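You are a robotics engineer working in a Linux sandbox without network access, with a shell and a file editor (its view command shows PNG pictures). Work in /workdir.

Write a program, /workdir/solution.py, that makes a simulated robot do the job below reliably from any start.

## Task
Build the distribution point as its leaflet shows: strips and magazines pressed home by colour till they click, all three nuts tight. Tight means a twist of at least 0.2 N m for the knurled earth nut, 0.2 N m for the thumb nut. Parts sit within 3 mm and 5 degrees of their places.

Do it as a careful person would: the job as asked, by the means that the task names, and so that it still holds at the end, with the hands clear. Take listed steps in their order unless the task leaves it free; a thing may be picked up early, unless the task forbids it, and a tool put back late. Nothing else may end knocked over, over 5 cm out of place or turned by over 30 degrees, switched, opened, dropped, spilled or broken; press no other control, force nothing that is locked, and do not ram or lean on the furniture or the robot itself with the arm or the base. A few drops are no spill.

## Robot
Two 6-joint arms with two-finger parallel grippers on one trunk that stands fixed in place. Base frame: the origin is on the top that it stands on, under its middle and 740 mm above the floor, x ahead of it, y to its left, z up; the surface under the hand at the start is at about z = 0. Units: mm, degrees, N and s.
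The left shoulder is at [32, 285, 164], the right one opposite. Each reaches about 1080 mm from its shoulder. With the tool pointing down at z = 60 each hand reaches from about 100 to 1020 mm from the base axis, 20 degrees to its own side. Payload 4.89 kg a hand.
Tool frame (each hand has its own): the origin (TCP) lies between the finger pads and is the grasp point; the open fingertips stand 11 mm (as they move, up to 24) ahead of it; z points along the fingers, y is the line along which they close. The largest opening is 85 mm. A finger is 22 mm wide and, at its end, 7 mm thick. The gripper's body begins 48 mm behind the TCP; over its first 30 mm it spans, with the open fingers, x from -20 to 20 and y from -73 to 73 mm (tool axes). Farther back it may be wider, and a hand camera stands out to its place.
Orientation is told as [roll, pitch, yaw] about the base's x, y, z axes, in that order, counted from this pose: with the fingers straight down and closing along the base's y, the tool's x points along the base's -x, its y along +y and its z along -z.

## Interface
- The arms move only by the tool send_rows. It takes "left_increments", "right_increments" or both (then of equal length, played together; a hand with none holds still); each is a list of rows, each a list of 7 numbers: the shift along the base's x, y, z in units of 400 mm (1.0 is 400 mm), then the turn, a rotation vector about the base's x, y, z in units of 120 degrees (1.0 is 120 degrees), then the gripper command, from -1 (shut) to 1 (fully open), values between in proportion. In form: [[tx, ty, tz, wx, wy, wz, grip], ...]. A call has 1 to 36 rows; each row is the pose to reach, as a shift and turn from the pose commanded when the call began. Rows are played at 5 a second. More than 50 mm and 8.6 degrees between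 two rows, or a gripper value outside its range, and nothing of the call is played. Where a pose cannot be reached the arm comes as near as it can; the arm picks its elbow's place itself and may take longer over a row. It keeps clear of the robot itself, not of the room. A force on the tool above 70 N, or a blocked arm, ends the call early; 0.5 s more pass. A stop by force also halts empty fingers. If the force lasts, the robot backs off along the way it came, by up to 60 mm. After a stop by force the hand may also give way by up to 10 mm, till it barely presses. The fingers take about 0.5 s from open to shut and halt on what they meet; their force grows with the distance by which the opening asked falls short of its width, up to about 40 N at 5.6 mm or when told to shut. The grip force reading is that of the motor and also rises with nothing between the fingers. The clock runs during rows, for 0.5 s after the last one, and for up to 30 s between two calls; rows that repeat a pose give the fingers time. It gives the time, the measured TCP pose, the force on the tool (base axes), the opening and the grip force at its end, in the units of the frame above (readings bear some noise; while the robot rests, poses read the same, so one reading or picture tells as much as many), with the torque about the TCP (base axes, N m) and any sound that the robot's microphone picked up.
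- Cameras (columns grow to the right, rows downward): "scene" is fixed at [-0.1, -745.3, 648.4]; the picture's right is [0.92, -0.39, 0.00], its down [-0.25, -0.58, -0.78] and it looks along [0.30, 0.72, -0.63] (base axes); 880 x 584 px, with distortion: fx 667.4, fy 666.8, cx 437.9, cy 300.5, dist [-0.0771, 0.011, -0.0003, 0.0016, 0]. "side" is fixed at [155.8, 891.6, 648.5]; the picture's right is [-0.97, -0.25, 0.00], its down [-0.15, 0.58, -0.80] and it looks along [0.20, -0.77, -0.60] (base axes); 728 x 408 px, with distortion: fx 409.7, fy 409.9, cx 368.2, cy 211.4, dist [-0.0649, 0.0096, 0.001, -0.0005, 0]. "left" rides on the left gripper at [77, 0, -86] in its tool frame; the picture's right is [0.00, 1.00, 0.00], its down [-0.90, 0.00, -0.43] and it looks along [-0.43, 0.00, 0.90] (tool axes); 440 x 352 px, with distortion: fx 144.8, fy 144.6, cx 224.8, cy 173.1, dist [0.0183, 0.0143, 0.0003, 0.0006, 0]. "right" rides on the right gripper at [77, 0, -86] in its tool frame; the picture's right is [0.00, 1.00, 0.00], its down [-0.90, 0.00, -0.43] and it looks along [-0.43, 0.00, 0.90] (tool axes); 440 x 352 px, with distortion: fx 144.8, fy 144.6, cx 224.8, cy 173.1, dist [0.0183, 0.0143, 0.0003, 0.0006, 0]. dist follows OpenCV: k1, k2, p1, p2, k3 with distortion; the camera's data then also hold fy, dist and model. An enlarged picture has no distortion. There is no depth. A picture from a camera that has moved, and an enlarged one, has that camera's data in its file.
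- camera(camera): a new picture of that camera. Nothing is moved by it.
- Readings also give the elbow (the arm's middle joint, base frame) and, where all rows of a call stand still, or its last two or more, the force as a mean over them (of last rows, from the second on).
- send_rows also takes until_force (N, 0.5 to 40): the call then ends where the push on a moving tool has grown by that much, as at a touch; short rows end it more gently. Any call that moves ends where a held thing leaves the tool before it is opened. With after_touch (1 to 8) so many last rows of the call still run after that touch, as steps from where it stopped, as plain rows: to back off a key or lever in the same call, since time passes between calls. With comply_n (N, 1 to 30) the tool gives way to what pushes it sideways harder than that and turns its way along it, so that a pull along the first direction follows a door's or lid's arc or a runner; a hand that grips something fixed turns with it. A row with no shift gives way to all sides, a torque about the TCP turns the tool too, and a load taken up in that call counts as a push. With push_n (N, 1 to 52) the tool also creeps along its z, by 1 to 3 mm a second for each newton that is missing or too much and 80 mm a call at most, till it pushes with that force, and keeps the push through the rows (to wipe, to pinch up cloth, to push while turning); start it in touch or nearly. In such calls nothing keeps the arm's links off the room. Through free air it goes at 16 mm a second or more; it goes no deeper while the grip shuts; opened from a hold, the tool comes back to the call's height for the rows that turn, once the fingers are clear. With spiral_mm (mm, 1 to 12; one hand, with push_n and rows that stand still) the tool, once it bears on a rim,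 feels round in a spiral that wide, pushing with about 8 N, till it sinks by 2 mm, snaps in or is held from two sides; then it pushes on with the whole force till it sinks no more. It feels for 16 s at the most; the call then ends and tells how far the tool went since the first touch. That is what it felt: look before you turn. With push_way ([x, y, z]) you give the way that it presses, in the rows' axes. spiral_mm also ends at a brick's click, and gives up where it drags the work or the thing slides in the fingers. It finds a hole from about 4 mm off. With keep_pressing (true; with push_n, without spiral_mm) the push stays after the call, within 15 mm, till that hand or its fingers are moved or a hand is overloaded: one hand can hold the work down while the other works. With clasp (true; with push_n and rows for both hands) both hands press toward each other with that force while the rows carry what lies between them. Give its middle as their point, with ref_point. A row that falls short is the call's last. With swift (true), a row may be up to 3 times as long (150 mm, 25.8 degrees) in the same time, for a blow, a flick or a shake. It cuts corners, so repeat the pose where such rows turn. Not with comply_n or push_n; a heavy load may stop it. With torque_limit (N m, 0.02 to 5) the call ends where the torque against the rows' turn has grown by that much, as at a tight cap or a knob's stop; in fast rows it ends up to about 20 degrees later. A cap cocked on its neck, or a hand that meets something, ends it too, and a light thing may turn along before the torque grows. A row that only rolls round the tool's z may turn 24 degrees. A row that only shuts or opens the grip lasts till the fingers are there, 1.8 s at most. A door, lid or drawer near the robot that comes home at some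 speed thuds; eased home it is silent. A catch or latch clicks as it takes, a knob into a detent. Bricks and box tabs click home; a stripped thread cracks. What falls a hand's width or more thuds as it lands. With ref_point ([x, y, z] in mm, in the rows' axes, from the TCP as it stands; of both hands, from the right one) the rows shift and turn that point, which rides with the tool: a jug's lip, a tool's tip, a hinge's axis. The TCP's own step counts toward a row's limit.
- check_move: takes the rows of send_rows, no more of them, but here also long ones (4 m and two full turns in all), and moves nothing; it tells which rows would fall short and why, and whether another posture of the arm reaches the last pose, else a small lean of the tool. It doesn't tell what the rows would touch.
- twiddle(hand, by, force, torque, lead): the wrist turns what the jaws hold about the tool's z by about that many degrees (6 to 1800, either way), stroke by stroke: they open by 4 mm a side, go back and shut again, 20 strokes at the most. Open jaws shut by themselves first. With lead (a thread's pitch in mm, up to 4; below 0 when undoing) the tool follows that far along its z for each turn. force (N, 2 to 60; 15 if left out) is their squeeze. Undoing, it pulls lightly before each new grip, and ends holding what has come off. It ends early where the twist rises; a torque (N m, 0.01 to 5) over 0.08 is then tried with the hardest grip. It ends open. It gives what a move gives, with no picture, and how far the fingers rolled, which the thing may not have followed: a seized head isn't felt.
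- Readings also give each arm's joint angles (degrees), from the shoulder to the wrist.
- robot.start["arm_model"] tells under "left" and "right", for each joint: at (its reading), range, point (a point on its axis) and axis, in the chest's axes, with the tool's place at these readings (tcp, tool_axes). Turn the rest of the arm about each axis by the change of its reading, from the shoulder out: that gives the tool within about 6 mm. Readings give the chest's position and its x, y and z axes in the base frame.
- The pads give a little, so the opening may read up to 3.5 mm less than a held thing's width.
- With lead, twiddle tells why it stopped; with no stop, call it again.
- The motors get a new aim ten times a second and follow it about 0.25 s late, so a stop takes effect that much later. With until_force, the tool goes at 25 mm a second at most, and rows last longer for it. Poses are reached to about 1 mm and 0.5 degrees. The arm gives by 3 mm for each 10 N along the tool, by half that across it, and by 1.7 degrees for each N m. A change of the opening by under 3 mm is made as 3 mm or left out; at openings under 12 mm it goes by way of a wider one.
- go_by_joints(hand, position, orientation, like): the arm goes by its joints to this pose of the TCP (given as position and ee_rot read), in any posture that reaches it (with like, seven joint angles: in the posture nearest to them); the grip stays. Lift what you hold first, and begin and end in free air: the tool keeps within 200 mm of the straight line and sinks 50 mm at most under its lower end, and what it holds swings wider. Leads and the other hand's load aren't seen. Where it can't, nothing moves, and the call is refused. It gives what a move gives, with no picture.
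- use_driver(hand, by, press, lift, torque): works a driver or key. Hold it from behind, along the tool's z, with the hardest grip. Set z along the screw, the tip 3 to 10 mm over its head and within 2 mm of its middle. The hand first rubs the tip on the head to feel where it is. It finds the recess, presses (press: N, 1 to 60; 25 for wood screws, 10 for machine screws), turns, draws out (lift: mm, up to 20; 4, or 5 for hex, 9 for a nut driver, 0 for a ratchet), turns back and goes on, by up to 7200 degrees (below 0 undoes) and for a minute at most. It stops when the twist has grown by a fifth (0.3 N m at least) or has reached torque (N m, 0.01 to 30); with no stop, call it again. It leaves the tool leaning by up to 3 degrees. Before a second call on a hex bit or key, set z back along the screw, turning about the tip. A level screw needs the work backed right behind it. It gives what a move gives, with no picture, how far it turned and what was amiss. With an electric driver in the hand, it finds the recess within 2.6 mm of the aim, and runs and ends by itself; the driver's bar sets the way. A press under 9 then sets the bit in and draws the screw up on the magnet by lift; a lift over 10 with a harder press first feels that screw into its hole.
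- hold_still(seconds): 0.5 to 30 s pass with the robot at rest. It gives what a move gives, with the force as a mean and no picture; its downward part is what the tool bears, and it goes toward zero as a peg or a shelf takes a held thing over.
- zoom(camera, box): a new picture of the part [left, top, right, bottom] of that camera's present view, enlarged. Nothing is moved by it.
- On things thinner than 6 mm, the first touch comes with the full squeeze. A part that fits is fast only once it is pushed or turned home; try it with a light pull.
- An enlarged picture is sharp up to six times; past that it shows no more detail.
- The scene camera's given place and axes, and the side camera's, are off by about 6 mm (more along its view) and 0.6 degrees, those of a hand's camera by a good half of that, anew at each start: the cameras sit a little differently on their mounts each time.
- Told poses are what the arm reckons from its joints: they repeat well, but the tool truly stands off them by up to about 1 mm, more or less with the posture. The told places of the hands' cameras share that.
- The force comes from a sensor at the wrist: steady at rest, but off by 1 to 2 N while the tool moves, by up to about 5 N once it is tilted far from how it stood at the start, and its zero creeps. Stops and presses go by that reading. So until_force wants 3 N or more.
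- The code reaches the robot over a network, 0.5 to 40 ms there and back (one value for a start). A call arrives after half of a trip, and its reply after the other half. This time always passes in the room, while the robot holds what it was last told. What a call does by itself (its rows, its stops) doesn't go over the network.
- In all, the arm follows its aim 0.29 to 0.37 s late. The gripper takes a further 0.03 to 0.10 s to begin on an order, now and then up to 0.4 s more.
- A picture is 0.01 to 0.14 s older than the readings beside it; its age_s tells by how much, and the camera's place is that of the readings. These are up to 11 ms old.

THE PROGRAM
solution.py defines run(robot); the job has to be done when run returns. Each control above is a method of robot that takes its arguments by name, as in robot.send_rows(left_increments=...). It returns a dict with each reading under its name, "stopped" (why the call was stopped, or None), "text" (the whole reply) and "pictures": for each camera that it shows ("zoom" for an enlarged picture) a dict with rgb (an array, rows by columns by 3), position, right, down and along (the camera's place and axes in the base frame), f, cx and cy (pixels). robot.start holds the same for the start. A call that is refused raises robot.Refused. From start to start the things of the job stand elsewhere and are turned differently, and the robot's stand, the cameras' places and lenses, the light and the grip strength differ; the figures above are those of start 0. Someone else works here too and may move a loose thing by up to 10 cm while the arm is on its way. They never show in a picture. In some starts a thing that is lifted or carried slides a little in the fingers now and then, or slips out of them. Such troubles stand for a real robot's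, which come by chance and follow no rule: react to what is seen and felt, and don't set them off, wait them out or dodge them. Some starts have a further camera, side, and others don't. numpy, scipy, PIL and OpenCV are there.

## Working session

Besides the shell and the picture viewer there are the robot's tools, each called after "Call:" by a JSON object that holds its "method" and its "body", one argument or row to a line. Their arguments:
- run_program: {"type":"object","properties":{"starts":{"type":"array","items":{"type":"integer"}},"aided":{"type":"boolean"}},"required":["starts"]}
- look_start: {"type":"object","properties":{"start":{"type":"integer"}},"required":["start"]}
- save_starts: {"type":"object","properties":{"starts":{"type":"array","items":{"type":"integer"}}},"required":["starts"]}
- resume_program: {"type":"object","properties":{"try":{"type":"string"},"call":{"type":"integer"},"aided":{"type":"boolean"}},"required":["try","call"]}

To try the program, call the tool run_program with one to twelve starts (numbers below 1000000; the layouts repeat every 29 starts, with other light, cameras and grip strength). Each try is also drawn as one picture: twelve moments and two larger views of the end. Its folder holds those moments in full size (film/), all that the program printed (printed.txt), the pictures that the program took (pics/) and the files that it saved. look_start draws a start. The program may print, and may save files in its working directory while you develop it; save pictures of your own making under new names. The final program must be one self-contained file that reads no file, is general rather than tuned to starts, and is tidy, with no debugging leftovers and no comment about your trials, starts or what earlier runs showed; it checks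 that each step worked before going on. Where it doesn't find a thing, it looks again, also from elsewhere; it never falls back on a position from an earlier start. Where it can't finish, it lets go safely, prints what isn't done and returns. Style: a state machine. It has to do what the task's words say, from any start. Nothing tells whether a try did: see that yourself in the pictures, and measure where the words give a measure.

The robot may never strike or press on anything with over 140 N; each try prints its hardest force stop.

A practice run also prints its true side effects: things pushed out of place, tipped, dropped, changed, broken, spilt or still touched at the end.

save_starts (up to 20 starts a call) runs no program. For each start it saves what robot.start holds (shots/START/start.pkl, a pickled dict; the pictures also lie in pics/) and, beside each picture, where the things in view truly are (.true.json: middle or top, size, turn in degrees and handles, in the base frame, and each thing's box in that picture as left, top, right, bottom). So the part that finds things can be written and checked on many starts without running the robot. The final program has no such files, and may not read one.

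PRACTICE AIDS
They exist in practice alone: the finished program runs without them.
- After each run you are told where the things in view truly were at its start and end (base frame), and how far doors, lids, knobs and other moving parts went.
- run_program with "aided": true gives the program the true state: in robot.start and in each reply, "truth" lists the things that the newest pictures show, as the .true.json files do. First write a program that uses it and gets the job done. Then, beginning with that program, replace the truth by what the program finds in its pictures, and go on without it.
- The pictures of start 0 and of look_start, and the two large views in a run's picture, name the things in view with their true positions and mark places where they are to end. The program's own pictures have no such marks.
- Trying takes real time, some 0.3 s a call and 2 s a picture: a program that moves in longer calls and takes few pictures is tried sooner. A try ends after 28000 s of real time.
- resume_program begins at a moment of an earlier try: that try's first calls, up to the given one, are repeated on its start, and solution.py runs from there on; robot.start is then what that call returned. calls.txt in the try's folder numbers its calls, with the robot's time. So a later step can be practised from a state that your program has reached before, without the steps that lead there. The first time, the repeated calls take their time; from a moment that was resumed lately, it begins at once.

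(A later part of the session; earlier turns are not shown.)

```bash
cd /workdir && cat dev/b_things.py && cat dev/c0_tmp.py
```

```text
# ------------------------------------------------------------------------------------------------ things
# Each thing's frame has its origin under its middle as it stands upright, x along its length.

COLOURS = ("green", "orange", "blue")
ROW_Y = {"green": -12.0, "orange": 26.0, "blue": 64.0}     # the strips' rows across the case
STUD_Y, POST_X, SLOT_X = -60.0, 87.0, 65.0
WALL_TOP, STUD_TOP, POST_TOP = 31.0, 45.0, 98.0


def case_solid(fine):
    boxes = [(-106, 106, -94, 94, 0, 4.5, "grey"), (-106, 106, 90.1, 94, 0, WALL_TOP, "grey"),
             (-53, 53, -94, -90.1, 0, WALL_TOP, "grey"), (-106, 106, -94, -90.1, 0, 11.1, "grey"),
             (-35.8, 35.8, STUD_Y - 10.3, STUD_Y + 10.3, 1, 20.7, "grey")]
    boxes += mirrored([(102.1, 106, -94, 94, 0, WALL_TOP, "grey"), (77, 106, -94, -90.1, 0, WALL_TOP, "grey"),
                       (52.35, 65.7, -27.8, 80, 1, 20.9, "steel")], x=True)
    boxes += [(-52, 52, y - 7, y + 7, 3, 4.5, colour) for colour, y in ROW_Y.items()]
    cylinders = [(0, STUD_Y, 3, 10, STUD_TOP - 1.2, "brass")]
    for x in (POST_X, -POST_X):
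        cylinders += [(x, 0, 2.9, 20, POST_TOP - 1.6, "steel"), (x, 0, 6, 1, 29.4, "grey")]
    if fine:
        boxes += mirrored([(52.6, 66.1, y - 13.5, y + 13.5, 19, 29.4, "steel~") for y in ROW_Y.values()], x=True)
        boxes += mirrored([(24, 34.5, STUD_Y + s * 7, STUD_Y + s * 10.5, 10, 25, "grey~") for s in (1, -1)], x=True)
    return Solid(boxes, cylinders, spacing=3.0)


def strip_solid(colour, fine):
    boxes = [(-62, 62, -10, 10, 0, 19.8, colour)] + mirrored([(-52, 52, 3, 9, 19, 24.6, colour)], y=True)
    return Solid(boxes + mirrored([(-51.3, 51.3, 3, 9, 24.5, 31.4, "white")], y=True), spacing=1.5)


def magazine_solid(colour, fine):
    boxes = [(-57.75, 57.75, -10.95, 10.95, 10.8, 27.4, colour), (-48, 48, -2.8, 2.8, 1.6, 11, "brass")]
    boxes += mirrored([(52.5, 57.75, -10.95, 10.95, 0, 11, colour)], x=True)
    if fine:
        boxes += [(-53, 53, -6.45, 6.45, 27, 27.8, "black")]
        boxes += [(10.4 * i - 50.55, 10.4 * i - 43.05, -5.15, 5.15, 27, 28.5, "white") for i in range(10)]
    else:
        boxes += [(-52, 52, -6, 6, 27, 28, "white")]
    return Solid(boxes, spacing=1.5)


def bar_solid(colour, fine):
    rings = [(0, 0, 12, 3.8)] + [(x, 0, 12, 2.95) for x in (-30, -21, 21, 30)]
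    return Solid([(-35.75, 35.75, -6.85, 6.85, 0, 12, colour)], rings=rings, spacing=1.0)


def grommet_solid(colour, fine):
    boxes = mirrored([(-15.9, 15.9, 2.55, 7.45, 0, 19.2, colour)], y=True) + [(-11.6, 11.6, -4, 4, 0, 19.2, colour)]
    return Solid(boxes, spacing=1.0)


def nut_solid(colour, fine):
    cylinders = [(0, 0, 12.8, 5, 15.2, colour), (0, 0, 8, 0, 6, colour)]
    return Solid(cylinders=cylinders, rings=[(0, 0, 15.6, 3.2)], spacing=1.0)


def cover_solid(colour, fine):
    """The cover's opaque parts: its rim, corner posts, handle and the rings round its holes."""
    boxes = mirrored([(102.8, 106.25, -94.25, 94.25, 0, 7.8, "black")], x=True)
    boxes += mirrored([(-106.25, 106.25, 90.8, 94.25, 0, 7.8, "black")], y=True)
    boxes += mirrored([(102.8, 106.25, 90.8, 94.25, 0, 54, "black")], x=True, y=True)
    rings = [(x, 0, 54.1, r) for x in (POST_X, -POST_X) for r in (3.9, 9.35)]
    return Solid(boxes + [(-34.45, 34.45, -6.7, 6.7, 54, 74.3, "grey")], rings=rings, spacing=2.0)


class Thing:
    """A thing of the job: its shape, and where it is believed to be."""

    def __init__(self, name, kind, colour, solid):
        self.name, self.kind, self.colour = name, kind, colour
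        self.solid, self.sketch = solid(True), solid(False)
        low, high = self.solid.bounds
        self.size, self.middle = high - low, (low + high) / 2
        self.block = Solid([(low[0], high[0], low[1], high[1], low[2], high[2], "~")])
        self.pose = None        # in the base frame, while it lies loose
        self.seat = None        # in the case's frame, once it is fitted

    def resting(self, up):
        """Its pose with the given axis of its own upward and its middle over the origin of the table."""
        up = np.asarray(up, float)
        along = Z if up[0] else X
        lying = pose(np.array([along, np.cross(up, along), up]))
        return shift(z=abs(up @ self.size) / 2) @ lying @ pose(at=-self.middle)


def make_case():
    return Thing("case", "case", "grey", case_solid)


def make_parts():
    makers = {"bar": bar_solid, "nut": nut_solid, "grommet": grommet_solid, "strip": strip_solid,
              "magazine": magazine_solid, "cover": cover_solid}
    wanted = [("earth bar", "bar", "brass"), ("earth nut", "nut", "brass"),
              ("first grommet", "grommet", "black"), ("second grommet", "grommet", "black")]
    wanted += [(f"{colour} {kind}", kind, colour) for kind in ("strip", "magazine") for colour in COLOURS]
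    wanted += [("cover", "cover", "black"), ("first thumb nut", "nut", "black"), ("second thumb nut", "nut", "black")]
    return [Thing(name, kind, colour, lambda fine: makers[kind](colour, fine)) for name, kind, colour in wanted]

def camera_pose(picture):
    axes = np.c_[picture["right"], picture["down"], picture["along"]]
    return pose(Rotation.from_matrix(axes).as_matrix(), picture["position"])
```

```bash
cd /workdir && cat dev/d_arm.py
```

```text
# -------------------------------------------------------------------------------------------------- arms

TOOL_DOWN = pose(np.diag([-1.0, 1.0, -1.0]))
FULL_OPENING = 85.3
MAX_ROWS = 36


class Trouble(Exception):
    """A step did not work out; the state machine decides what to do about it."""


def fingertip(opening):
    """How far the fingertips stand ahead of the TCP at this opening."""
    return math.sqrt(57.5 ** 2 - (opening / 2 - 5.7) ** 2) - 33.0


def hand_balls(opening):
    """Balls (x, y, z, radius) in the tool frame that cover the hand; the fingers are given as points."""
    tip, half = fingertip(opening), opening / 2
    finger = [(x, half + y, tip - z, 0) for x in (-11, 0, 11) for y in (0, 7) for z in (0, 9, 18, 28)]
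    finger += [(x, half + 13.5, tip - z, 0) for x in (-7, 7) for z in (11, 20, 30)]
    finger += [(0, half + 7, tip - 42, 13), (0, half + 22, tip - 50, 11), (0, half / 2 + 42, tip / 2 - 58, 11),
               (0, 59, -80, 13), (9, half * 0.7 + 8, tip - 62, 11), (-9, half * 0.7 + 8, tip - 62, 11), (0, 22, -80, 21)]
    body = [(0, 0, -68, 20), (0, 0, -115, 41), (0, 0, -145, 41), (84, 0, -104, 24), (55, 0, -118, 12),
            (-44, 0, -104, 20), (-44, 0, -122, 20)]
    return np.array(finger + [(x, -y, z, r) for x, y, z, r in finger] + body, float)


def hand_solid(opening):
    """What the hand hides from its own camera, in the tool frame."""
    tip, half = fingertip(opening), opening / 2
    return Solid(mirrored([(-11, 11, half, half + 7, tip - 38, tip, "~"), (-8, 8, half + 6, half + 14, tip - 38, tip - 8, "~"),
                           (-19, 19, half - 2, half + 36, -90, tip - 40, "~"), (-15, 15, half, half + 16, -90, tip - 35, "~")],
                          y=True) + [(-20, 20, -73, 73, -90, -48, "~")])


def chain(start, end, radius, count):
    return np.c_[np.linspace(start, end, count), np.full(count, radius)]


def moved(balls, by):
    return np.c_[apply(by, balls[:, :3]), balls[:, 3]]


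def ball_gap(a, b):
    return (np.linalg.norm(a[:, None, :3] - b[:, :3], axis=2) - a[:, 3:] - b[:, 3]).min()


TRUNK = np.vstack([chain((0, 0, 15), (0, 0, 55), 42, 3), chain((-75, 0, 85), (35, 0, 85), 26, 6),
                   chain((-15, 0, 100), (-250, 0, 800), 24, 24)])


class Arm:
    """One arm: its kinematics, its readings and its moves.

    A stance is (azimuth, reach, height, pitch, bend, roll): the wrist's centre in cylinder coordinates about
    the arm's column, and the three wrist angles. The right arm is treated as the left one's mirror image.
    """

    def __init__(self, robot, side):
        self.robot, self.side = robot, side
        self.mirror = np.array([1.0, 1.0 if side == "left" else -1.0, 1.0])
        model = robot.start["arm_model"][side]
        column, shoulder, _, elbow, wrist1, wrist2, wrist3 = np.array(model["point"]) * self.mirror
        across = np.array(model["axis"][1]) * self.mirror * self.mirror[1]
        self.column = column + np.array(robot.start["chest position"]) * self.mirror
        self.upper = np.linalg.norm(np.cross(elbow - shoulder, across))
        self.fore = np.linalg.norm(wrist1 - elbow)
        self.sideways = abs((wrist2 - column) @ across)
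        self.knuckle = abs((wrist3 - wrist2) @ model["axis"][5] if side == "left" else
                           (wrist3 - wrist2) * self.mirror @ model["axis"][5])
        self.tool = np.linalg.norm(np.array(model["tcp"]) * self.mirror - wrist3) + self.knuckle
        self.lens = robot.start["pictures"][side]
        self.read(robot.start)
        self.at = self.measured                 # where the tool stands when nothing pushes it
        self.grip = 1.0
        self.camera = inv(self.at) @ camera_pose(self.lens)
        self.camera[:3, 3] = (77.0, 0.0, -86.0)
        self.mount = np.eye(4)                  # how the camera truly sits against what is told of it
        self.part, self.hold = None, None       # what the fingers hold, and its pose in the tool frame

    # kinematics

    def stance(self, tool):
        x_axis, z_axis, at = (tool[:3, k] * self.mirror for k in (0, 2, 3))
        centre = at - self.tool * z_axis - self.column
        reach = math.sqrt(max(centre[0] ** 2 + centre[1] ** 2 - self.sideways ** 2, 0.0))
        azimuth = math.atan2(centre[1], centre[0]) + math.atan2(self.sideways, reach)
        out = np.array([math.cos(azimuth), math.sin(azimuth), 0.0])
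        across = np.array([-out[1], out[0], 0.0])
        knuckle = unit(np.cross(z_axis, across))
        angles = (math.atan2(knuckle @ out, knuckle[2]), math.acos(np.clip(-z_axis @ across, -1, 1)),
                  math.atan2(x_axis @ np.cross(z_axis, knuckle), -x_axis @ knuckle))
        pitch, bend, roll = np.degrees(angles)
        return np.array([wrap(math.degrees(azimuth)), reach, centre[2], wrap(pitch - 90) + 90, bend, roll])

    def _frame(self, stance):
        azimuth, pitch, bend, roll = np.radians(stance[[0, 3, 4, 5]])
        out = np.array([math.cos(azimuth), math.sin(azimuth), 0.0])
        across = np.array([-out[1], out[0], 0.0])
        knuckle = out * math.sin(pitch) + Z * math.cos(pitch)
        down = out * math.cos(pitch) - Z * math.sin(pitch)
        z_axis = down * math.sin(bend) - across * math.cos(bend)
        x_axis = (down * math.cos(bend) + across * math.sin(bend)) * -math.sin(roll) - knuckle * math.cos(roll)
        centre = self.column + stance[1] * out - self.sideways * across + stance[2] * Z
        return out, across, knuckle, x_axis, z_axis, centre

    def tool_pose(self, stance):
        x_axis, z_axis, centre = (v * self.mirror for v in self._frame(stance)[3:])
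        return pose(np.c_[x_axis, np.cross(z_axis, x_axis), z_axis], centre + self.tool * z_axis)

    def _shoulder_and_elbow(self, stance):
        pitch = math.radians(stance[3])
        out, up = stance[1] - self.knuckle * math.sin(pitch), stance[2] - self.knuckle * math.cos(pitch)
        cosine = (out ** 2 + up ** 2 - self.upper ** 2 - self.fore ** 2) / (2 * self.upper * self.fore)
        elbow = math.acos(np.clip(cosine, -1, 1))
        lead = math.atan2(self.fore * math.sin(elbow), self.upper + self.fore * math.cos(elbow))
        return math.degrees(math.atan2(out, up) - lead), math.degrees(elbow)

    def slack(self, stance):
        """Degrees to the nearest limit of the joints' useful ranges (below 0 beyond it)."""
        shoulder, elbow = self._shoulder_and_elbow(stance)
        wrist = 90 + shoulder + elbow - stance[3]
        return min(160 - abs(stance[0]), shoulder + 78, 105 - shoulder, elbow - 16, 158 - elbow, wrist + 55, 262 - wrist,
                   stance[4] - 22, 158 - stance[4], 169 - abs(stance[5]), stance[1] - 60)

    def links(self, stance):
        """Balls that cover the column with the shoulder and upper arm, the forearm, and the wrist."""
        out, across, knuckle, _, z_axis, centre = self._frame(stance)
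        lean = math.radians(self._shoulder_and_elbow(stance)[0])
        shoulder = self.column - 138 * across
        elbow = shoulder + self.upper * (out * math.sin(lean) + Z * math.cos(lean))
        wrist2 = centre - self.knuckle * knuckle
        wrist1 = wrist2 + 127 * across
        inner = [chain(self.column - 140 * Z, self.column + 10 * Z, 68, 4), chain(self.column, shoulder - 10 * across, 61, 4),
                 chain(shoulder, elbow, 52, 9), chain(elbow - 10 * across, elbow + 135 * across, 60, 4)]
        fore = [chain(elbow + 131 * across, wrist1, 42, 9)]
        wrist = [chain(wrist1 + 15 * across, wrist2, 43, 4), chain(wrist2 - 18 * knuckle, centre, 43, 4),
                 chain(centre - 18 * z_axis, centre + 75 * z_axis, 43, 3)]
        return [np.vstack(balls) * (*self.mirror, 1) for balls in (inner, fore, wrist)]

    def body(self, tool=None, opening=None):
        """Balls that cover the whole arm and its hand."""
        tool = self.at if tool is None else tool
        hand = moved(hand_balls(self.opening if opening is None else opening), tool)
        return np.vstack(self.links(self.stance(tool)) + [hand])

    # readings and moves

    def read(self, reply):
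        turned = Rotation.from_euler("xyz", reply[self.side + "_ee_rot"], degrees=True).as_matrix()
        self.measured = pose(turned, reply[self.side + "_position"]) @ TOOL_DOWN
        self.opening = reply[self.side + "_width"]
        self.force = np.array(reply.get(self.side + "_mean force", reply[self.side + "_force"]))
        self.moment = np.array(reply[self.side + "_moment"])
        self.reply = reply
        return reply

    def rows(self, path, grip):
        return [[*map(float, (p[:3, 3] - self.at[:3, 3]) / 400), *map(float, rotvec_of(p @ inv(self.at)) / 120), grip]
                for p in path]

    def send(self, path, opening=None, **options):
        """Plays one row for each pose of the path; an opening of 0 shuts the fingers with their whole force."""
        if opening is not None:
            self.grip = float(np.clip(2 * opening / FULL_OPENING - 1, -1, 1))
        reply = self.read(self.robot.send_rows(**{self.side + "_increments": self.rows(path, self.grip)}, **options))
        distance, angle = gap(path[-1], self.measured)
        self.at = self.measured if reply["stopped"] or options or distance > 2.0 or angle > 1.0 else path[-1]
        return reply

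    def line(self, goal, step=25.0):
        """Poses on the straight way to the goal, starting and ending gently."""
        twist = np.r_[goal[:3, 3] - self.at[:3, 3], rotvec_of(goal @ inv(self.at))]
        count = math.ceil(max(np.linalg.norm(twist[:3]) / step, np.linalg.norm(twist[3:]) / 6, 1e-6))
        shares = (np.arange(count + 1) + 0.5).clip(max=count) / count if count > 1 else [1.0]
        return [pose(from_twist(twist * s)[:3, :3] @ self.at[:3, :3], self.at[:3, 3] + twist[:3] * s) for s in shares]

    def follow(self, path, opening=None):
        """Goes along the path through free air and comes to rest at its end."""
        path = list(path) + [path[-1]]
        while path:
            count = 1
            while count < min(MAX_ROWS, len(path)) and gap(self.at, path[count])[1] < 165:
                count += 1
            reply = self.send(path[:count], opening)
            distance, angle = gap(path[count - 1], self.measured)
            if reply["stopped"] or distance > 6 or angle > 3:
                raise Trouble(f"the {self.side} arm did not get through: {reply['stopped'] or 'it fell short'}")
            path = path[count:]

    def slide(self, goal, opening=None, step=25.0):
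        self.follow(self.line(goal, step), opening)

    def set_fingers(self, opening):
        self.send([self.at], opening)

    def sweep(self, stances, step=42.0):
        """Poses along the stances, spaced as one row may go."""
        stances = np.array(stances)
        fine = np.vstack([np.linspace(a, b, 12, endpoint=False) for a, b in zip(stances, stances[1:])] + [stances[-1]])
        poses = [self.tool_pose(s) for s in fine]
        steps = [gap(a, b) for a, b in zip(poses, poses[1:])]
        length = np.r_[0, np.cumsum([max(distance / step, angle / 7.2, 1e-6) for distance, angle in steps])]
        count = math.ceil(length[-1])
        marks = (np.arange(count + 1) + 0.5).clip(max=count) * length[-1] / count
        return np.array([np.interp(marks, length, column) for column in fine.T]).T

    def refusal(self, path):
        """Why the robot could not play the path, or None."""
        keep = sorted({*np.linspace(0, len(path) - 1, min(len(path), 24)).round().astype(int)})
        reply = self.robot.check_move(**{self.side + "_increments": self.rows([path[i] for i in keep], self.grip)})
        return reply["text"] if "fall short" in reply["text"] and "no row" not in reply["text"] else None
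```

```bash
cd /workdir && cat dev/meas.py && cat dev/base.py && cat solution.py | tail -60
```

```text
import sys,pickle,glob,json
sys.path.insert(0,'/workdir/dev')
from a_geom import *
from scipy.optimize import least_squares
class V:
    def __init__(s,p):
        s.rgb=p['rgb']; s.f,s.cx,s.cy=p['f'],p['cx'],p['cy']
        R=Rotation.from_matrix(np.c_[p['right'],p['down'],p['along']]).as_matrix()
        s.told=pose(R,p['position']); s.cam=s.told.copy()
        s.img=np.sqrt(s.rgb.astype(np.float32)+4)*16
    def project(s,P,cam=None):
        q=apply(inv(s.cam if cam is None else cam),P); return q[...,:2]/q[...,2:]*s.f+(s.cx,s.cy)
    def ray(s,u):
        u=np.atleast_2d(u); return np.c_[(u-(s.cx,s.cy))/s.f,np.ones(len(u))]@s.cam[:3,:3].T
    def hit(s,u,z):
        d=s.ray(u); return s.cam[:3,3]+d*((z-s.cam[2,3])/d[:,2:])
def match(v,solid,T,reach,others=()):
    eye=apply(inv(T),v.cam[:3,3]); P,D,O=solid.edges_from(eye)
    vis=solid.first_hit(P+0.1*O+0.1*unit(eye-P),eye)[0]<0
    W=apply(T,P)
    for o,To in others: vis&=o.first_hit(apply(inv(To),W),apply(inv(To),v.cam[:3,3]),1.5)[0]<0
    u=v.project(W); t=unit(v.project(apply(T,P+0.1*D))-u); n=t[:,::-1]*(1,-1)
    h,w=v.rgb.shape[:2]; m=reach+3
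    vis&=(u[:,0]>m)&(u[:,0]<w-m)&(u[:,1]>m)&(u[:,1]<h-m)
    P,D,u,t,n=P[vis],D[vis],u[vis],t[vis],n[vis]
    if len(P)==0: return P,D,u,n,np.zeros(0)
    s=np.arange(-reach-1,reach+1.01,0.5)
    prof=0
    for k in (-2,-1,0,1,2):
        g=(u[:,None]+s[None,:,None]*n[:,None]+k*t[:,None]).astype(np.float32)
        prof=prof+cv2.remap(v.img,g[...,0],g[...,1],cv2.INTER_CUBIC)/5
    d=np.linalg.norm(prof[:,3:]-prof[:,:-3],axis=2)/1.5; ss=(s[3:]+s[:-3])/2
    peak=(d[:,1:-1]>d[:,:-2])&(d[:,1:-1]>=d[:,2:])
    sc=np.where(peak,d[:,1:-1]*np.exp(-0.5*(ss[1:-1]/(0.6*reach))**2),0)
    i=sc.argmax(1)+1; r=np.arange(len(i)); a,b,c=d[r,i-1],d[r,i],d[r,i+1]
    off=ss[i]+0.5*0.5*(a-c)/np.minimum(a-2*b+c,-1e-6)
    ok=(sc.max(1)>0)&(b>3)
    return P[ok],D[ok],(u+off[:,None]*n)[ok],n[ok],b[ok]
def load(run,name): 
    return pickle.load(open(f'/workdir/runs/{run}/{name}.pkl','rb'))
def draw(v,solid,T,img=None,k=1,col=(255,0,255)):
    img=cv2.resize(v.rgb[:,:,::-1],None,fx=k,fy=k,interpolation=cv2.INTER_CUBIC) if img is None else img
    eye=apply(inv(T),v.cam[:3,3]); P,D,O=solid.edges_from(eye)
    vis=solid.first_hit(P+0.1*O+0.1*unit(eye-P),eye)[0]<0
    for u in (v.project(apply(T,P[vis]))+0.5)*k-0.5:
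        if 0<=u[0]<img.shape[1]-1 and 0<=u[1]<img.shape[0]-1: img[int(round(u[1])),int(round(u[0]))]=col
    return img
def ortho(v,T,x0,x1,y0,y1,z,res):
    xs=np.arange(x0,x1,res); ys=np.arange(y1,y0,-res); gx,gy=np.meshgrid(xs,ys)
    u=v.project(apply(T,np.stack([gx,gy,gx*0+z],-1))).astype(np.float32)
    return cv2.remap(v.rgb[:,:,::-1],u[...,0],u[...,1],cv2.INTER_CUBIC)
from scipy.spatial import cKDTree
def ba(groups,build,params,T,mount,reaches,free=None,fit_mount=True,pose_sigma=(5,5,.01,.01,.01,5),view_sigma=(0.4,0.05),others=(),verbose=True,off=None):
    """groups: list of lists of V (tiles of one stance). params: dict."""
    params=dict(params); free=list(params) if free is None else free
    G=len(groups); off=np.zeros((G,6)) if off is None else off; mount=np.array(mount,float); T0=T.copy(); tw=np.zeros(6)
    for reach in reaches:
        S=build(**params); Sd=[build(**{**params,k:params[k]+0.02}) for k in free]
        T=T0@from_twist(tw)
        rows=[];res=[];wt=[]
        n=len(free)+12+6*G
        for g,vs in enumerate(groups):
            for v in vs: v.cam=v.told@from_twist(mount)@from_twist(off[g])
            eye=apply(inv(T),vs[0].cam[:3,3]); trees=[]
            for s in Sd:
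                p,d,_=s.edges_from(eye); trees.append((cKDTree(np.c_[p,np.abs(d)*5]),p,d))
            for v in vs:
                P,D,U,N,B=match(v,S,T,reach,others)
                if len(P)==0: continue
                f=lambda P,T,cam:(v.project(apply(T,P),cam)*N).sum(1)
                b=f(P,T,v.cam); J=np.zeros((len(P),n))
                for i,(tr,p,d) in enumerate(trees):
                    e=np.full((len(P),3),9.)
                    _,jj=tr.query(np.c_[P,np.abs(D)*5],k=4)
                    for j in jj.T:
                        e1=p[j]-P; e1-=D*(e1*D).sum(1,keepdims=True)
                        better=np.linalg.norm(e1,axis=1)<np.linalg.norm(e,axis=1); e[better]=e1[better]
                    e[np.linalg.norm(e,axis=1)>0.1]=0
                    J[:,i]=(f(P+e,T,v.cam)-b)/0.02
                k=len(free)
                for i in range(6):
                    e=from_twist(np.eye(6)[i]*0.01)
                    J[:,k+i]=(f(P,T@e,v.cam)-b)/0.01
                    J[:,k+6+i]=J[:,k+12+6*g+i]=(f(P,T,v.cam@e)-b)/0.01
                rows.append(J);res.append((U*N).sum(1)-b);wt.append(np.minimum(B/12,1))
        J=np.vstack(rows);r=np.concatenate(res);w0=np.concatenate(wt)
        sig=np.r_[[3]*len(free),pose_sigma,([5]*3+[1]*3 if fit_mount else [1e-5]*6),([view_sigma[0]]*3+[view_sigma[1]]*3)*G]
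        cur=np.r_[np.zeros(len(free)),tw,mount*fit_mount,off.ravel()]
        x=np.zeros(n)
        for c in np.geomspace(reach,max(0.5,reach/6),8):
            e=r-J@x; w=w0/(1+(e/c)**2)**2/(c*c)*0.3
            A=J.T@(J*w[:,None])+np.diag(1/sig**2); x=np.linalg.solve(A,J.T@(w*r)-cur/sig**2)
        for i,k in enumerate(free): params[k]+=x[i]
        k=len(free); tw+=x[k:k+6]; mount+=x[k+6:k+12]; off=off+x[k+12:].reshape(G,6)
        e=r-J@x
    T=T0@from_twist(tw)
    for g,vs in enumerate(groups):
        for v in vs: v.cam=v.told@from_twist(mount)@from_twist(off[g])
    if verbose:
        sd=np.sqrt(np.diag(np.linalg.inv(A)))
        print('n',len(r),'median px',np.median(np.abs(e)).round(3),'inliers',(np.abs(e)<0.7).mean().round(2))
        print(' '.join(f'{k}={params[k]:.2f}'+(f'({sd[i]:.1f})' if sd[i]>0.1 else '') for i,k in enumerate(free)))
        print('pose',to_twist(T).round(2),'mount',mount.round(3))
    return params,T,mount,off
def dots(v,S,T,img=None,r=1):
    im=v.rgb[:,:,::-1].copy() if img is None else img
    eye=apply(inv(T),v.cam[:3,3]); P,D,O=S.edges_from(eye); vis=S.first_hit(P+0.1*O+0.1*unit(eye-P),eye)[0]<0
    for u in v.project(apply(T,P[vis])): cv2.circle(im,(int(u[0]*16),int(u[1]*16)),int(r*16),(255,0,255),-1,cv2.LINE_AA,4)
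    return im
import numpy as np, cv2, json, pickle, time
from scipy.spatial.transform import Rotation as Rot
R0 = np.array([[-1.,0,0],[0,1,0],[0,0,-1]])
VERB=[False]
def rot_of(rpy): return Rot.from_euler('xyz', rpy, degrees=True).as_matrix() @ R0
def Rz(a): return Rot.from_euler('z',a,degrees=True).as_matrix()
class Arm:
    def __init__(s, robot, side):
        s.robot=robot; s.side=side; s.g=1.0; s.upd(robot.start)
    def upd(s,r):
        s.last=r; s.p=np.array(r[s.side+'_position']); s.R=rot_of(r[s.side+'_ee_rot']); s.q=r[s.side+'_joint angles']; return r
    def go(s,p=None,R=None,g=None,step=45,hold=2,**kw):
        p=s.p if p is None else np.array(p,float); R=s.R if R is None else R; g=s.g if g is None else g
        rv=Rot.from_matrix(R@s.R.T).as_rotvec(degrees=True); d=p-s.p
        n=max(1,int(np.ceil(max(np.linalg.norm(d)/step,np.linalg.norm(rv)/8))))
        rows=[list(d*(i+1)/n/400)+list(rv*(i+1)/n/120)+[g] for i in range(n)]
        rows+=[rows[-1]]*hold
        t=time.time(); t0=s.last['time_s']
        r=s.robot.send_rows(**{s.side+'_increments':[[float(x) for x in r] for r in rows]},**kw)
        s.g=g; s.upd(r)
        if VERB[0] or r['stopped'] or np.linalg.norm(s.p-p)>2: print(s.side,'go',p.round(1),'err',(s.p-p).round(1),Rot.from_matrix(s.R@R.T).as_rotvec(degrees=True).round(2),'rows',len(rows),'t',r['time_s'],'real %.1f'%(time.time()-t),r['stopped'],s.q,r[s.side+'_width'])
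        return r
def save(name,pic):
    cv2.imwrite(name+'.png',pic['rgb'][:,:,::-1])
    pickle.dump(pic,open(name+'.pkl','wb'))
def tiles(robot,cam,box,mag=6,W=440,H=352):
    w,h=W/mag,H/mag
    nx=int(np.ceil((box[2]-box[0])/(w-2))); ny=int(np.ceil((box[3]-box[1])/(h-2)))
    pics=[]
    for j in range(ny):
        for i in range(nx):
            l=max(0,(box[0]+box[2])/2+(i-nx/2)*(w-2)); t=max(0,(box[1]+box[3])/2+(j-ny/2)*(h-2))
            pics.append(robot.zoom(camera=cam,box=[int(l),int(t),int(l+w),int(t+h)])['pictures']['zoom'])
    return pics
def stitch(pics):
    f=np.median([p['f'] for p in pics])
    x0=min(-p['cx']*f/p['f'] for p in pics); y0=min(-p['cy']*f/p['f'] for p in pics)
    x1=max((p['rgb'].shape[1]-p['cx'])*f/p['f'] for p in pics); y1=max((p['rgb'].shape[0]-p['cy'])*f/p['f'] for p in pics)
    out=np.zeros((int(y1-y0),int(x1-x0),3),np.uint8)
    for p in pics:
        k=f/p['f']; M=np.array([[k,0,-p['cx']*k-x0],[0,k,-p['cy']*k-y0]])
        w_=cv2.warpAffine(p['rgb'],M,out.shape[1::-1],flags=cv2.INTER_CUBIC)
        m=cv2.warpAffine(np.full(p['rgb'].shape[:2],255,np.uint8),M,out.shape[1::-1])==255
        out[m]=w_[m]
    q=dict(pics[0]); q.update(rgb=out,f=f,cx=-x0,cy=-y0); return q
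def project(pic,P):
    d=np.array(P,float)-pic['position']
    z=d@pic['along']; return np.stack([pic['cx']+pic['f']*(d@pic['right'])/z, pic['cy']+pic['f']*(d@pic['down'])/z],-1)
def shot(robot,A,P,name,mag=6):
    cam=A.side
    pic=robot.camera(camera=cam)['pictures'][cam]
    u=project(pic,np.atleast_2d(P))
    ps=tiles(robot,cam,list(np.maximum(u.min(0)-3,0))+list(np.minimum(u.max(0)+3,[439,351])),mag)
    q=stitch(ps); q['tiles']=ps; q['full']=pic; q['reading']={k:v for k,v in A.last.items() if k!='pictures'}; save(name,q)
def view(robot,A,P,yaw,pitch,dist,name,mag=6,hi=170):
    R=Rz(yaw)@rot_of([0,pitch,0])
    cam=R@np.array([77,0,-86.]); 
    d=R@np.array([-0.15,0,0.99])
    P=np.atleast_2d(P)
    p=P.mean(0)-d*dist-cam
    hi=max(A.p[2],p[2],hi)
    if A.p[2]<hi-1: A.go([A.p[0],A.p[1],hi])
    A.go([p[0],p[1],hi],R); r=A.go(p)
    shot(robot,A,P,name,mag)
def boxpts(c,s): return np.array([[c[0]+i*s[0]/2,c[1]+j*s[1]/2,c[2]+k*s[2]/2] for i in(-1,1) for j in(-1,1) for k in(-1,1)])
def stitch(pics):
    f=np.median([p['f'] for p in pics])
    x0=min(-p['cx']*f/p['f'] for p in pics); y0=min(-p['cy']*f/p['f'] for p in pics)
    x1=max((p['rgb'].shape[1]-p['cx'])*f/p['f'] for p in pics); y1=max((p['rgb'].shape[0]-p['cy'])*f/p['f'] for p in pics)
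    out=np.zeros((int(y1-y0),int(x1-x0),3),np.uint8)
    for p in pics:
        k=f/p['f']; M=np.array([[k,0,-p['cx']*k-x0],[0,k,-p['cy']*k-y0]])
        w_=cv2.warpAffine(p['rgb'],M,out.shape[1::-1],flags=cv2.INTER_CUBIC)
        m=cv2.warpAffine(np.full(p['rgb'].shape[:2],255,np.uint8),M,out.shape[1::-1])==255
        out[m]=w_[m]
    q=dict(pics[0]); q.update(rgb=out,f=f,cx=-x0,cy=-y0); return q
def project(pic,P):
    d=np.array(P,float)-pic['position']
    z=d@pic['along']; return np.stack([pic['cx']+pic['f']*(d@pic['right'])/z, pic['cy']+pic['f']*(d@pic['down'])/z],-1)
def shot(robot,A,P,name,mag=6):
    cam=A.side
    pic=robot.camera(camera=cam)['pictures'][cam]
    u=project(pic,np.atleast_2d(P))
    ps=tiles(robot,cam,list(np.maximum(u.min(0)-3,0))+list(np.minimum(u.max(0)+3,[439,351])),mag)
    q=stitch(ps); q['tiles']=ps; q['full']=pic; q['reading']={k:v for k,v in A.last.items() if k!='pictures'}; save(name,q)
def view(robot,A,P,yaw,pitch,dist,name,mag=6,hi=170):
    R=Rz(yaw)@rot_of([0,pitch,0])
    cam=R@np.array([77,0,-86.]); 
    d=R@np.array([-0.15,0,0.99])
    P=np.atleast_2d(P)
    p=P.mean(0)-d*dist-cam
    hi=max(A.p[2],p[2],hi)
    if A.p[2]<hi-1: A.go([A.p[0],A.p[1],hi])
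    A.go([p[0],p[1],hi],R); r=A.go(p)
    shot(robot,A,P,name,mag)
def boxpts(c,s): return np.array([[c[0]+i*s[0]/2,c[1]+j*s[1]/2,c[2]+k*s[2]/2] for i in(-1,1) for j in(-1,1) for k in(-1,1)])
def obox(c,s,yaw): return np.array(c)+boxpts([0,0,0],s)@Rz(yaw).T
def run(robot):
    L=Arm(robot,'left'); A=Arm(robot,'right')
    L.go([420,391,330])
    for i,(yaw,pitch,d) in enumerate([(0,0,300),(57,-30,280),(-33,-35,280),(0,35,280),(-100,-30,280)]):
        view(robot,L,obox([280,391,30],[212,188,60],147),yaw,pitch,d,'cover%d'%i,hi=220,mag=4.5)
    L.go([400,500,330],rot_of([0,0,0]))
    C=boxpts([280,115,17],[190,214,34])
    A.go([400,-100,330])
    for i,(yaw,pitch,d) in enumerate([(0,0,400),(0,0,220),(90,-20,250),(-90,-20,250)]):
        view(robot,A,C,yaw,pitch,d,'case%d'%i,hi=200,mag=3)
    A.go([380,-100,200],rot_of([0,0,0]))
    for n,P,vs in [('strip',obox([329,-95,16],[124,20,32],-98),[(-8,0,170),(-8,-45,170),(82,-30,170)]),
                   ('nut',obox([440,50,8],[50,100,16],0),[(0,0,150),(60,-30,150),(-60,-50,150)]),
                   ('grom',obox([428,-139,10],[32,15,19],-69),[(21,10,135),(21,-50,140),(-69,-40,140)]),
                   ('bar',obox([351,-311,6],[72,14,12],-60),[(30,0,140),(30,45,160),(-60,-10,140)]),
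                   ('maglie',obox([250,-378,11],[116,28,22],160),[(70,10,160),(70,-20,170),(-20,30,190)]),
                   ('mag',obox([295,-198,14],[116,22,28],12),[(102,0,170),(102,-40,170),(12,0,170)]),
                   ('striplie',obox([124,-95,10],[124,32,20],31),[(121,0,170),(121,-30,170),(31,20,190)])]:
        for i,(yaw,pitch,d) in enumerate(vs):
            view(robot,A,P,yaw,pitch,d,n+str(i),hi=170)
    A.go([A.p[0],A.p[1],250]); A.go([400,-200,250],rot_of([0,0,0]))
    print(robot.check_move(right_increments=[[0,0,-0.5,0,0,0,1],[-0.6,-0.4,-0.5,0,0,0,1],[2,0,0,0,0,0,1]]))
    VERB[0]=True
    for d in [20,10,5,3,2,1,0.5]:
        for k in range(2): A.go(A.p+[0,0,-d],hold=1)
    for d in [3,1,0.5,0.25]:
        for k in range(2): A.go(A.p+[d,-d,0],hold=1)
    for k in range(2): A.go(A.p+[0,0,-20],step=5,hold=1)
```

View /workdir/start0/pics/000_scene.png

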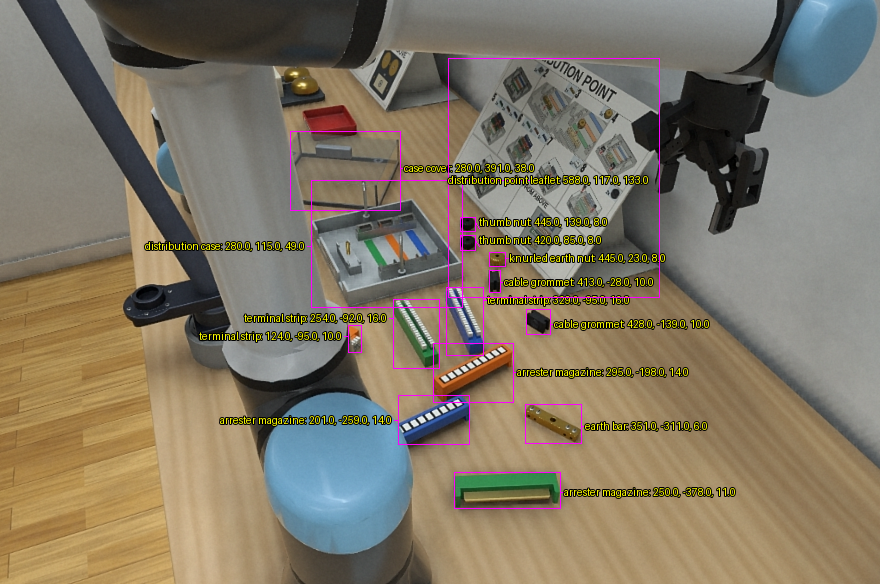

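```bash
cd /workdir && ls pics shots/0 shots/0/pics runs/007_start0 | head -120; cat lay.py; head -32 layouts.txt; cat shots/0/pics/*scene*.true.json | head -80
```

```text
pics:
a.png
b.png
c.png
m.png

runs/007_start0:
bar0.pkl
bar0.png
bar1.pkl
bar1.png
bar2.pkl
bar2.png
calls.txt
case0.pkl
case0.png
case1.pkl
case1.png
case2.pkl
case2.png
case3.pkl
case3.png
cover0.pkl
cover0.png
cover1.pkl
cover1.png
cover2.pkl
cover2.png
cover3.pkl
cover3.png
cover4.pkl
cover4.png
film
film.png
grom0.pkl
grom0.png
grom1.pkl
grom1.png
grom2.pkl
grom2.png
mag0.pkl
mag0.png
mag1.pkl
mag1.png
mag2.pkl
mag2.png
maglie0.pkl
maglie0.png
maglie1.pkl
maglie1.png
maglie2.pkl
maglie2.png
nut0.pkl
nut0.png
nut1.pkl
nut1.png
nut2.pkl
nut2.png
pics
printed.txt
solution.py
strip0.pkl
strip0.png
strip1.pkl
strip1.png
strip2.pkl
strip2.png
striplie0.pkl
striplie0.png
striplie1.pkl
striplie1.png
striplie2.pkl
striplie2.png

shots/0:
pics
start.pkl

shots/0/pics:
000_left.json
000_left.png
000_left.true.json
000_right.json
000_right.png
000_right.true.json
000_scene.json
000_scene.png
000_scene.true.json
000_side.json
000_side.png
000_side.true.json
import json,glob,pickle
for s in range(32):
    th={}
    cams=[]
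    for c in ['scene','side','left','right']:
        try:
            for t in json.load(open(f'shots/{s}/pics/000_{c}.true.json'))['things']:
                if 'size' not in t: print('??',s,t); continue
                th[(t['name'],tuple(t['centre']))]=t
            cams.append(c)
        except FileNotFoundError: pass
    st=pickle.load(open(f'shots/{s}/start.pkl','rb'))
    print('== ',s,cams,[round(x) for x in st['left_position']],[round(x) for x in st['right_position']], st['pictures']['left']['f'], st['pictures']['left']['rgb'].shape, st['pictures']['scene']['position'].round(), st['pictures']['scene']['f'],st['pictures']['scene']['rgb'].shape)
    out={}
    for k in sorted(th):
        t=th[k]; out.setdefault(t['name'],[]).append(f"({t['centre'][0]:.0f},{t['centre'][1]:.0f} y{t['yaw']:.0f}{' T%d'%t['tilt'] if t['tilt'] else ''})")
    print('   ', '; '.join(f"{n.split()[-1]} {''.join(v)}" for n,v in out.items()))
==  0 ['scene', 'side', 'left', 'right'] [530, 187, 380] [513, -282, 272] 144.8 (352, 440, 3) [  -0. -745.  648.] 667.4 (584, 880, 3)
    magazine (201,-259 y9)(250,-378 y160 T90)(295,-198 y12); grommet (413,-28 y-111)(428,-139 y-69); cover (280,391 y147); case (280,115 y-90); leaflet (588,117 y-90); bar (351,-311 y-60); nut (445,23 y-93); strip (124,-95 y31 T90)(254,-92 y-90)(329,-95 y-98); nut (420,85 y-108)(445,139 y150)
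==  1 ['scene', 'side', 'left', 'right'] [583, 175, 293] [653, -282, 292] 144.8 (352, 440, 3) [ 478. -832.  684.] 609.7 (584, 880, 3)
    magazine (227,-261 y10)(377,-294 y-5)(387,-437 y-150 T90); grommet (133,36 y124)(496,-134 y-36); cover (283,363 y-141); case (312,66 y-96); leaflet (631,94 y-90); bar (419,-240 y23); nut (474,-55 y70); strip (155,-186 y169 T90)(261,-141 y-98)(419,-138 y-78); nut (470,42 y-123)(472,213 y-125)
==  2 ['scene', 'side', 'left', 'right'] [545, 135, 284] [553, -494, 286] 144.8 (352, 440, 3) [ 376. -576. 1013.] 620.6 (584, 880, 3)
    magazine (198,-212 y-3)(300,-388 y-12 T90)(328,-290 y2); grommet (487,-21 y75)(568,-286 y8); cover (306,380 y23); case (304,94 y-103); leaflet (626,65 y-90); bar (431,-392 y-28); nut (339,-73 y-101); strip (229,-119 y93 T90)(315,-185 y-101)(401,-182 y-101); nut (489,167 y-28)(490,48 y-179)
==  3 ['scene', 'side', 'left', 'right'] [388, -20, 374] [470, -447, 363] 144.8 (352, 440, 3) [298. 623. 813.] 745.3 (584, 880, 3)
    magazine (236,-449 y22 T90)(316,-368 y-2)(449,-369 y157 T90); grommet (235,-176 y70)(493,-132 y-124); cover (236,231 y156); case (330,-35 y-90); leaflet (626,-35 y-90); bar (205,-338 y124); nut (389,-205 y71); strip (136,-146 y-179 T90)(317,-257 y-102)(441,-261 y-6 T90); nut (461,65 y56)(468,-63 y123)
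==  4 ['scene', 'side', 'left', 'right'] [466, 94, 367] [509, -394, 335] 144.8 (352, 440, 3) [  21.   85. 1168.] 690.1 (584, 880, 3)
    magazine (301,-299 y6)(317,-235 y7)(419,-393 y-80 T90); grommet (355,-147 y-11)(455,-249 y-153); cover (359,358 y-117); case (319,78 y-94); leaflet (629,64 y-91); bar (178,-295 y-147); nut (477,-75 y62); strip (119,-62 y91 T90)(229,-111 y21 T90)(416,-131 y-75); nut (473,148 y-105)(491,-2 y-83)
==  5 ['scene', 'side', 'left', 'right'] [542, 146, 369] [526, -280, 331] 144.8 (352, 440, 3) [149. 884. 677.] 558.3 (584, 880, 3)
    magazine (161,-265 y7)(256,-188 y2)(308,-370 y-108 T90); grommet (375,-312 y-163)(404,-59 y-71); cover (284,390 y66); case (260,115 y-92); leaflet (578,84 y-91); bar (403,-154 y-63); nut (399,13 y74); strip (151,-90 y-177 T90)(256,-85 y-79)(344,-107 y-88); nut (400,193 y-130)(407,109 y107)
==  6 ['scene', 'side', 'left', 'right'] [561, -20, 312] [480, -396, 306] 144.8 (352, 440, 3) [ -341. -1040.   883.] 745.3 (584, 880, 3)
    magazine (269,-467 y175 T90)(301,-402 y10)(318,-334 y3); grommet (494,-353 y-150)(553,-359 y-180); cover (332,253 y179); case (321,-44 y-92); leaflet (625,6 y-92); bar (75,-71 y43); nut (470,-78 y-106); strip (149,-179 y-94)(344,-230 y-97)(399,-242 y-100); nut (338,109 y-2)(477,8 y-47)
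==  7 ['scene', 'side', 'left', 'right'] [612, 55, 283] [653, -282, 283] 144.8 (352, 440, 3) [381. 785. 750.] 660.8 (584, 880, 3)
    magazine (245,-333 y14)(285,-445 y-70 T90)(407,-274 y31); grommet (152,2 y70)(473,125 y-116); cover (274,382 y-174); case (330,65 y-90); leaflet (631,73 y-89); bar (126,-261 y-167); nut (477,-49 y87); strip (165,-158 y90 T90)(275,-180 y141 T90)(444,-113 y164 T90); nut (477,187 y-153)(481,62 y76)
==  8 ['scene', 'side', 'left', 'right'] [536, 164, 357] [569, -370, 274] 144.8 (352, 440, 3) [ -92.  315. 1453.] 745.3 (584, 880, 3)
    magazine (208,-323 y0 T90)(285,-257 y13)(424,-413 y13 T90); grommet (85,-42 y122)(528,-258 y-42); cover (295,373 y-89); case (281,104 y59); leaflet (626,65 y-90); bar (411,-272 y143); nut (463,-40 y-101); strip (243,-141 y-85)(294,-151 y-81)(414,-146 y2 T90); nut (484,146 y-47)(485,55 y101)
==  9 ['scene', 'side', 'left', 'right'] [625, 176, 299] [588, -258, 283] 144.8 (352, 440, 3) [-332. -743. 1595.] 745.3 (584, 880, 3)
    magazine (273,-278 y0)(311,-433 y84 T90)(384,-326 y0); grommet (475,-42 y-6)(479,-334 y-37); cover (358,356 y136); case (323,86 y-91); leaflet (619,70 y-89); bar (472,20 y46); nut (470,-109 y-133); strip (217,-107 y141 T90)(311,-138 y-97)(366,-122 y-79); nut (457,169 y-116)(477,88 y86)
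==  10 ['scene', 'side', 'left', 'right'] [502, 250, 350] [632, -234, 307] 144.8 (352, 440, 3) [ 71. 867. 664.] 562.4 (584, 880, 3)
    magazine (244,-353 y-47 T90)(262,-187 y4)(279,-232 y0); grommet (379,-51 y155)(432,-176 y151); cover (323,402 y-127); case (216,117 y160); leaflet (576,115 y-90); bar (412,-128 y-165); nut (409,68 y14); strip (144,-118 y-112)(275,-89 y-93)(329,-91 y-83); nut (407,-5 y-170)(444,201 y68)
?? 11 {'name': 'white kit box right lid wing', 'centre': [258.0, -920.0, 1.0], 'handles': [[275.0, -907.0, 1.0]], 'moves': 'turns', 'axis': [0.0, -1.0, 0.0], 'pivot': [238.0, -923.0, 1.0], 'now': 0.0, 'shut_open': [90.0, 0.0]}
?? 11 {'name': 'white kit box right lid wing', 'centre': [258.0, -920.0, 1.0], 'handles': [[275.0, -907.0, 1.0]], 'moves': 'turns', 'axis': [0.0, -1.0, 0.0], 'pivot': [238.0, -923.0, 1.0], 'now': 0.0, 'shut_open': [90.0, 0.0], 'box': [454, 384, 517, 431]}
?? 11 {'name': 'white kit box right lid wing', 'centre': [258.0, -920.0, 1.0], 'handles': [[275.0, -907.0, 1.0]], 'moves': 'turns', 'axis': [0.0, -1.0, 0.0], 'pivot': [238.0, -923.0, 1.0], 'now': 0.0, 'shut_open': [90.0, 0.0]}
?? 11 {'name': 'white kit box right lid wing', 'centre': [258.0, -920.0, 1.0], 'handles': [[275.0, -907.0, 1.0]], 'moves': 'turns', 'axis': [0.0, -1.0, 0.0], 'pivot': [238.0, -923.0, 1.0], 'now': 0.0, 'shut_open': [90.0, 0.0], 'box': [150, 102, 211, 119]}
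==  11 ['scene', 'side', 'left', 'right'] [560, -32, 339] [320, -794, 380] 144.8 (352, 440, 3) [376. 616. 695.] 691.5 (584, 880, 3)
    magazine (194,-574 y-12)(236,-352 y94 T90)(289,-481 y152 T90); grommet (148,-293 y-156)(485,-470 y-55); cover (350,139 y-148); case (319,-135 y-88); leaflet (629,-203 y-90); bar (403,-493 y-2); nut (492,-302 y-140); strip (171,-196 y99 T90)(308,-342 y-89)(397,-345 y-35 T90); nut (448,-170 y84)(477,-60 y-53)
==  12 ['scene', 'side', 'left', 'right'] [617, 82, 299] [515, -482, 339] 144.8 (352, 440, 3) [367. 815. 750.] 680.8 (584, 880, 3)
    magazine (306,-455 y-179 T90)(329,-329 y-42)(334,-247 y-2 T90); grommet (401,-159 y-7)(464,-140 y-168); cover (363,333 y65); case (303,59 y-92); leaflet (637,76 y-90); bar (191,-300 y-145); nut (489,-72 y65); strip (212,-159 y141 T90)(306,-136 y-88)(346,-148 y-89); nut (445,-5 y-119)(477,147 y136)
==  13 ['scene', 'side', 'left', 'right'] [525, 198, 322] [496, -261, 344] 144.8 (352, 440, 3) [ -222. -1055.  1387.] 745.3 (584, 880, 3)
    magazine (204,-353 y131 T90)(224,-199 y174 T90)(229,-259 y8); grommet (116,39 y-27)(352,-187 y-39); cover (349,435 y174); case (291,163 y-81); leaflet (585,108 y-91); bar (507,-197 y96); nut (416,-94 y-72); strip (59,-131 y51 T90)(220,-98 y125 T90)(359,-52 y-78); nut (422,-40 y159)(433,221 y-128)
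{"time_s": 0.0, "things": [{"name": "distribution case", "centre": [280.0, 115.0, 49.0], "size": [212.0, 188.0, 98.0], "yaw": -90.0, "tilt": 0, "foot_top_z": [0.0, 98.0], "box": [311, 180, 462, 307]}, {"name": "cable grommet", "centre": [413.0, -28.0, 10.0], "size": [32.0, 15.0, 19.0], "yaw": -111.0, "tilt": 0, "foot_top_z": [0.0, 19.0], "box": [489, 270, 500, 292]}, {"name": "cable grommet", "centre": [428.0, -139.0, 10.0], "size": [32.0, 15.0, 19.0], "yaw": -69.0, "tilt": 0, "foot_top_z": [0.0, 19.0], "box": [526, 309, 550, 334]}, {"name": "earth bar", "centre": [351.0, -311.0, 6.0], "size": [72.0, 14.0, 12.0], "yaw": -60.0, "tilt": 0, "foot_top_z": [0.0, 12.0], "box": [525, 404, 581, 443]}, {"name": "case cover", "centre": [280.0, 391.0, 38.0], "size": [212.0, 188.0, 76.0], "yaw": 147.0, "tilt": 0, "foot_top_z": [0.0, 76.0], "box": [290, 131, 400, 210]}, {"name": "terminal strip", "centre": [329.0, -95.0, 16.0], "size": [124.0, 20.0, 32.0], "yaw": -98.0, "tilt": 0, "foot_top_z": [0.0, 32.0], "box": [446, 287, 483, 355]}, {"name": "arrester magazine", "centre": [201.0, -259.0, 14.0], "size": [116.0, 22.0, 28.0], "yaw": 9.0, "tilt": 0, "foot_top_z": [0.0, 28.0], "box": [398, 395, 469, 444]}, {"name": "terminal strip", "centre": [124.0, -95.0, 10.0], "size": [124.0, 20.0, 32.0], "yaw": 31.0, "tilt": 90, "foot_top_z": [0.0, 20.0], "box": [348, 325, 361, 352]}, {"name": "arrester magazine", "centre": [295.0, -198.0, 14.0], "size": [116.0, 22.0, 28.0], "yaw": 12.0, "tilt": 0, "foot_top_z": [0.0, 28.0], "box": [433, 343, 513, 402]}, {"name": "terminal strip", "centre": [254.0, -92.0, 16.0], "size": [124.0, 20.0, 32.0], "yaw": -90.0, "tilt": 0, "foot_top_z": [0.0, 32.0], "box": [393, 299, 439, 368]}, {"name": "arrester magazine", "centre": [250.0, -378.0, 11.0], "size": [116.0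, 22.0, 28.0], "yaw": 160.0, "tilt": 90, "foot_top_z": [0.0, 22.0], "box": [454, 472, 560, 508]}, {"name": "knurled earth nut", "centre": [445.0, 23.0, 8.0], "size": [26.0, 26.0, 16.0], "yaw": -93.0, "tilt": 0, "foot_top_z": [0.0, 16.0], "box": [489, 252, 505, 266]}, {"name": "thumb nut", "centre": [445.0, 139.0, 8.0], "size": [26.0, 26.0, 16.0], "yaw": 150.0, "tilt": 0, "foot_top_z": [0.0, 16.0], "box": [460, 217, 475, 231]}, {"name": "thumb nut", "centre": [420.0, 85.0, 8.0], "size": [26.0, 26.0, 16.0], "yaw": -108.0, "tilt": 0, "foot_top_z": [0.0, 16.0], "box": [460, 235, 475, 250]}, {"name": "distribution point leaflet", "centre": [588.0, 117.0, 133.0], "size": [420.0, 193.0, 265.0], "yaw": -90.0, "tilt": 0, "foot_top_z": [0.0, 265.0], "box": [448, 58, 659, 297]}]}
```

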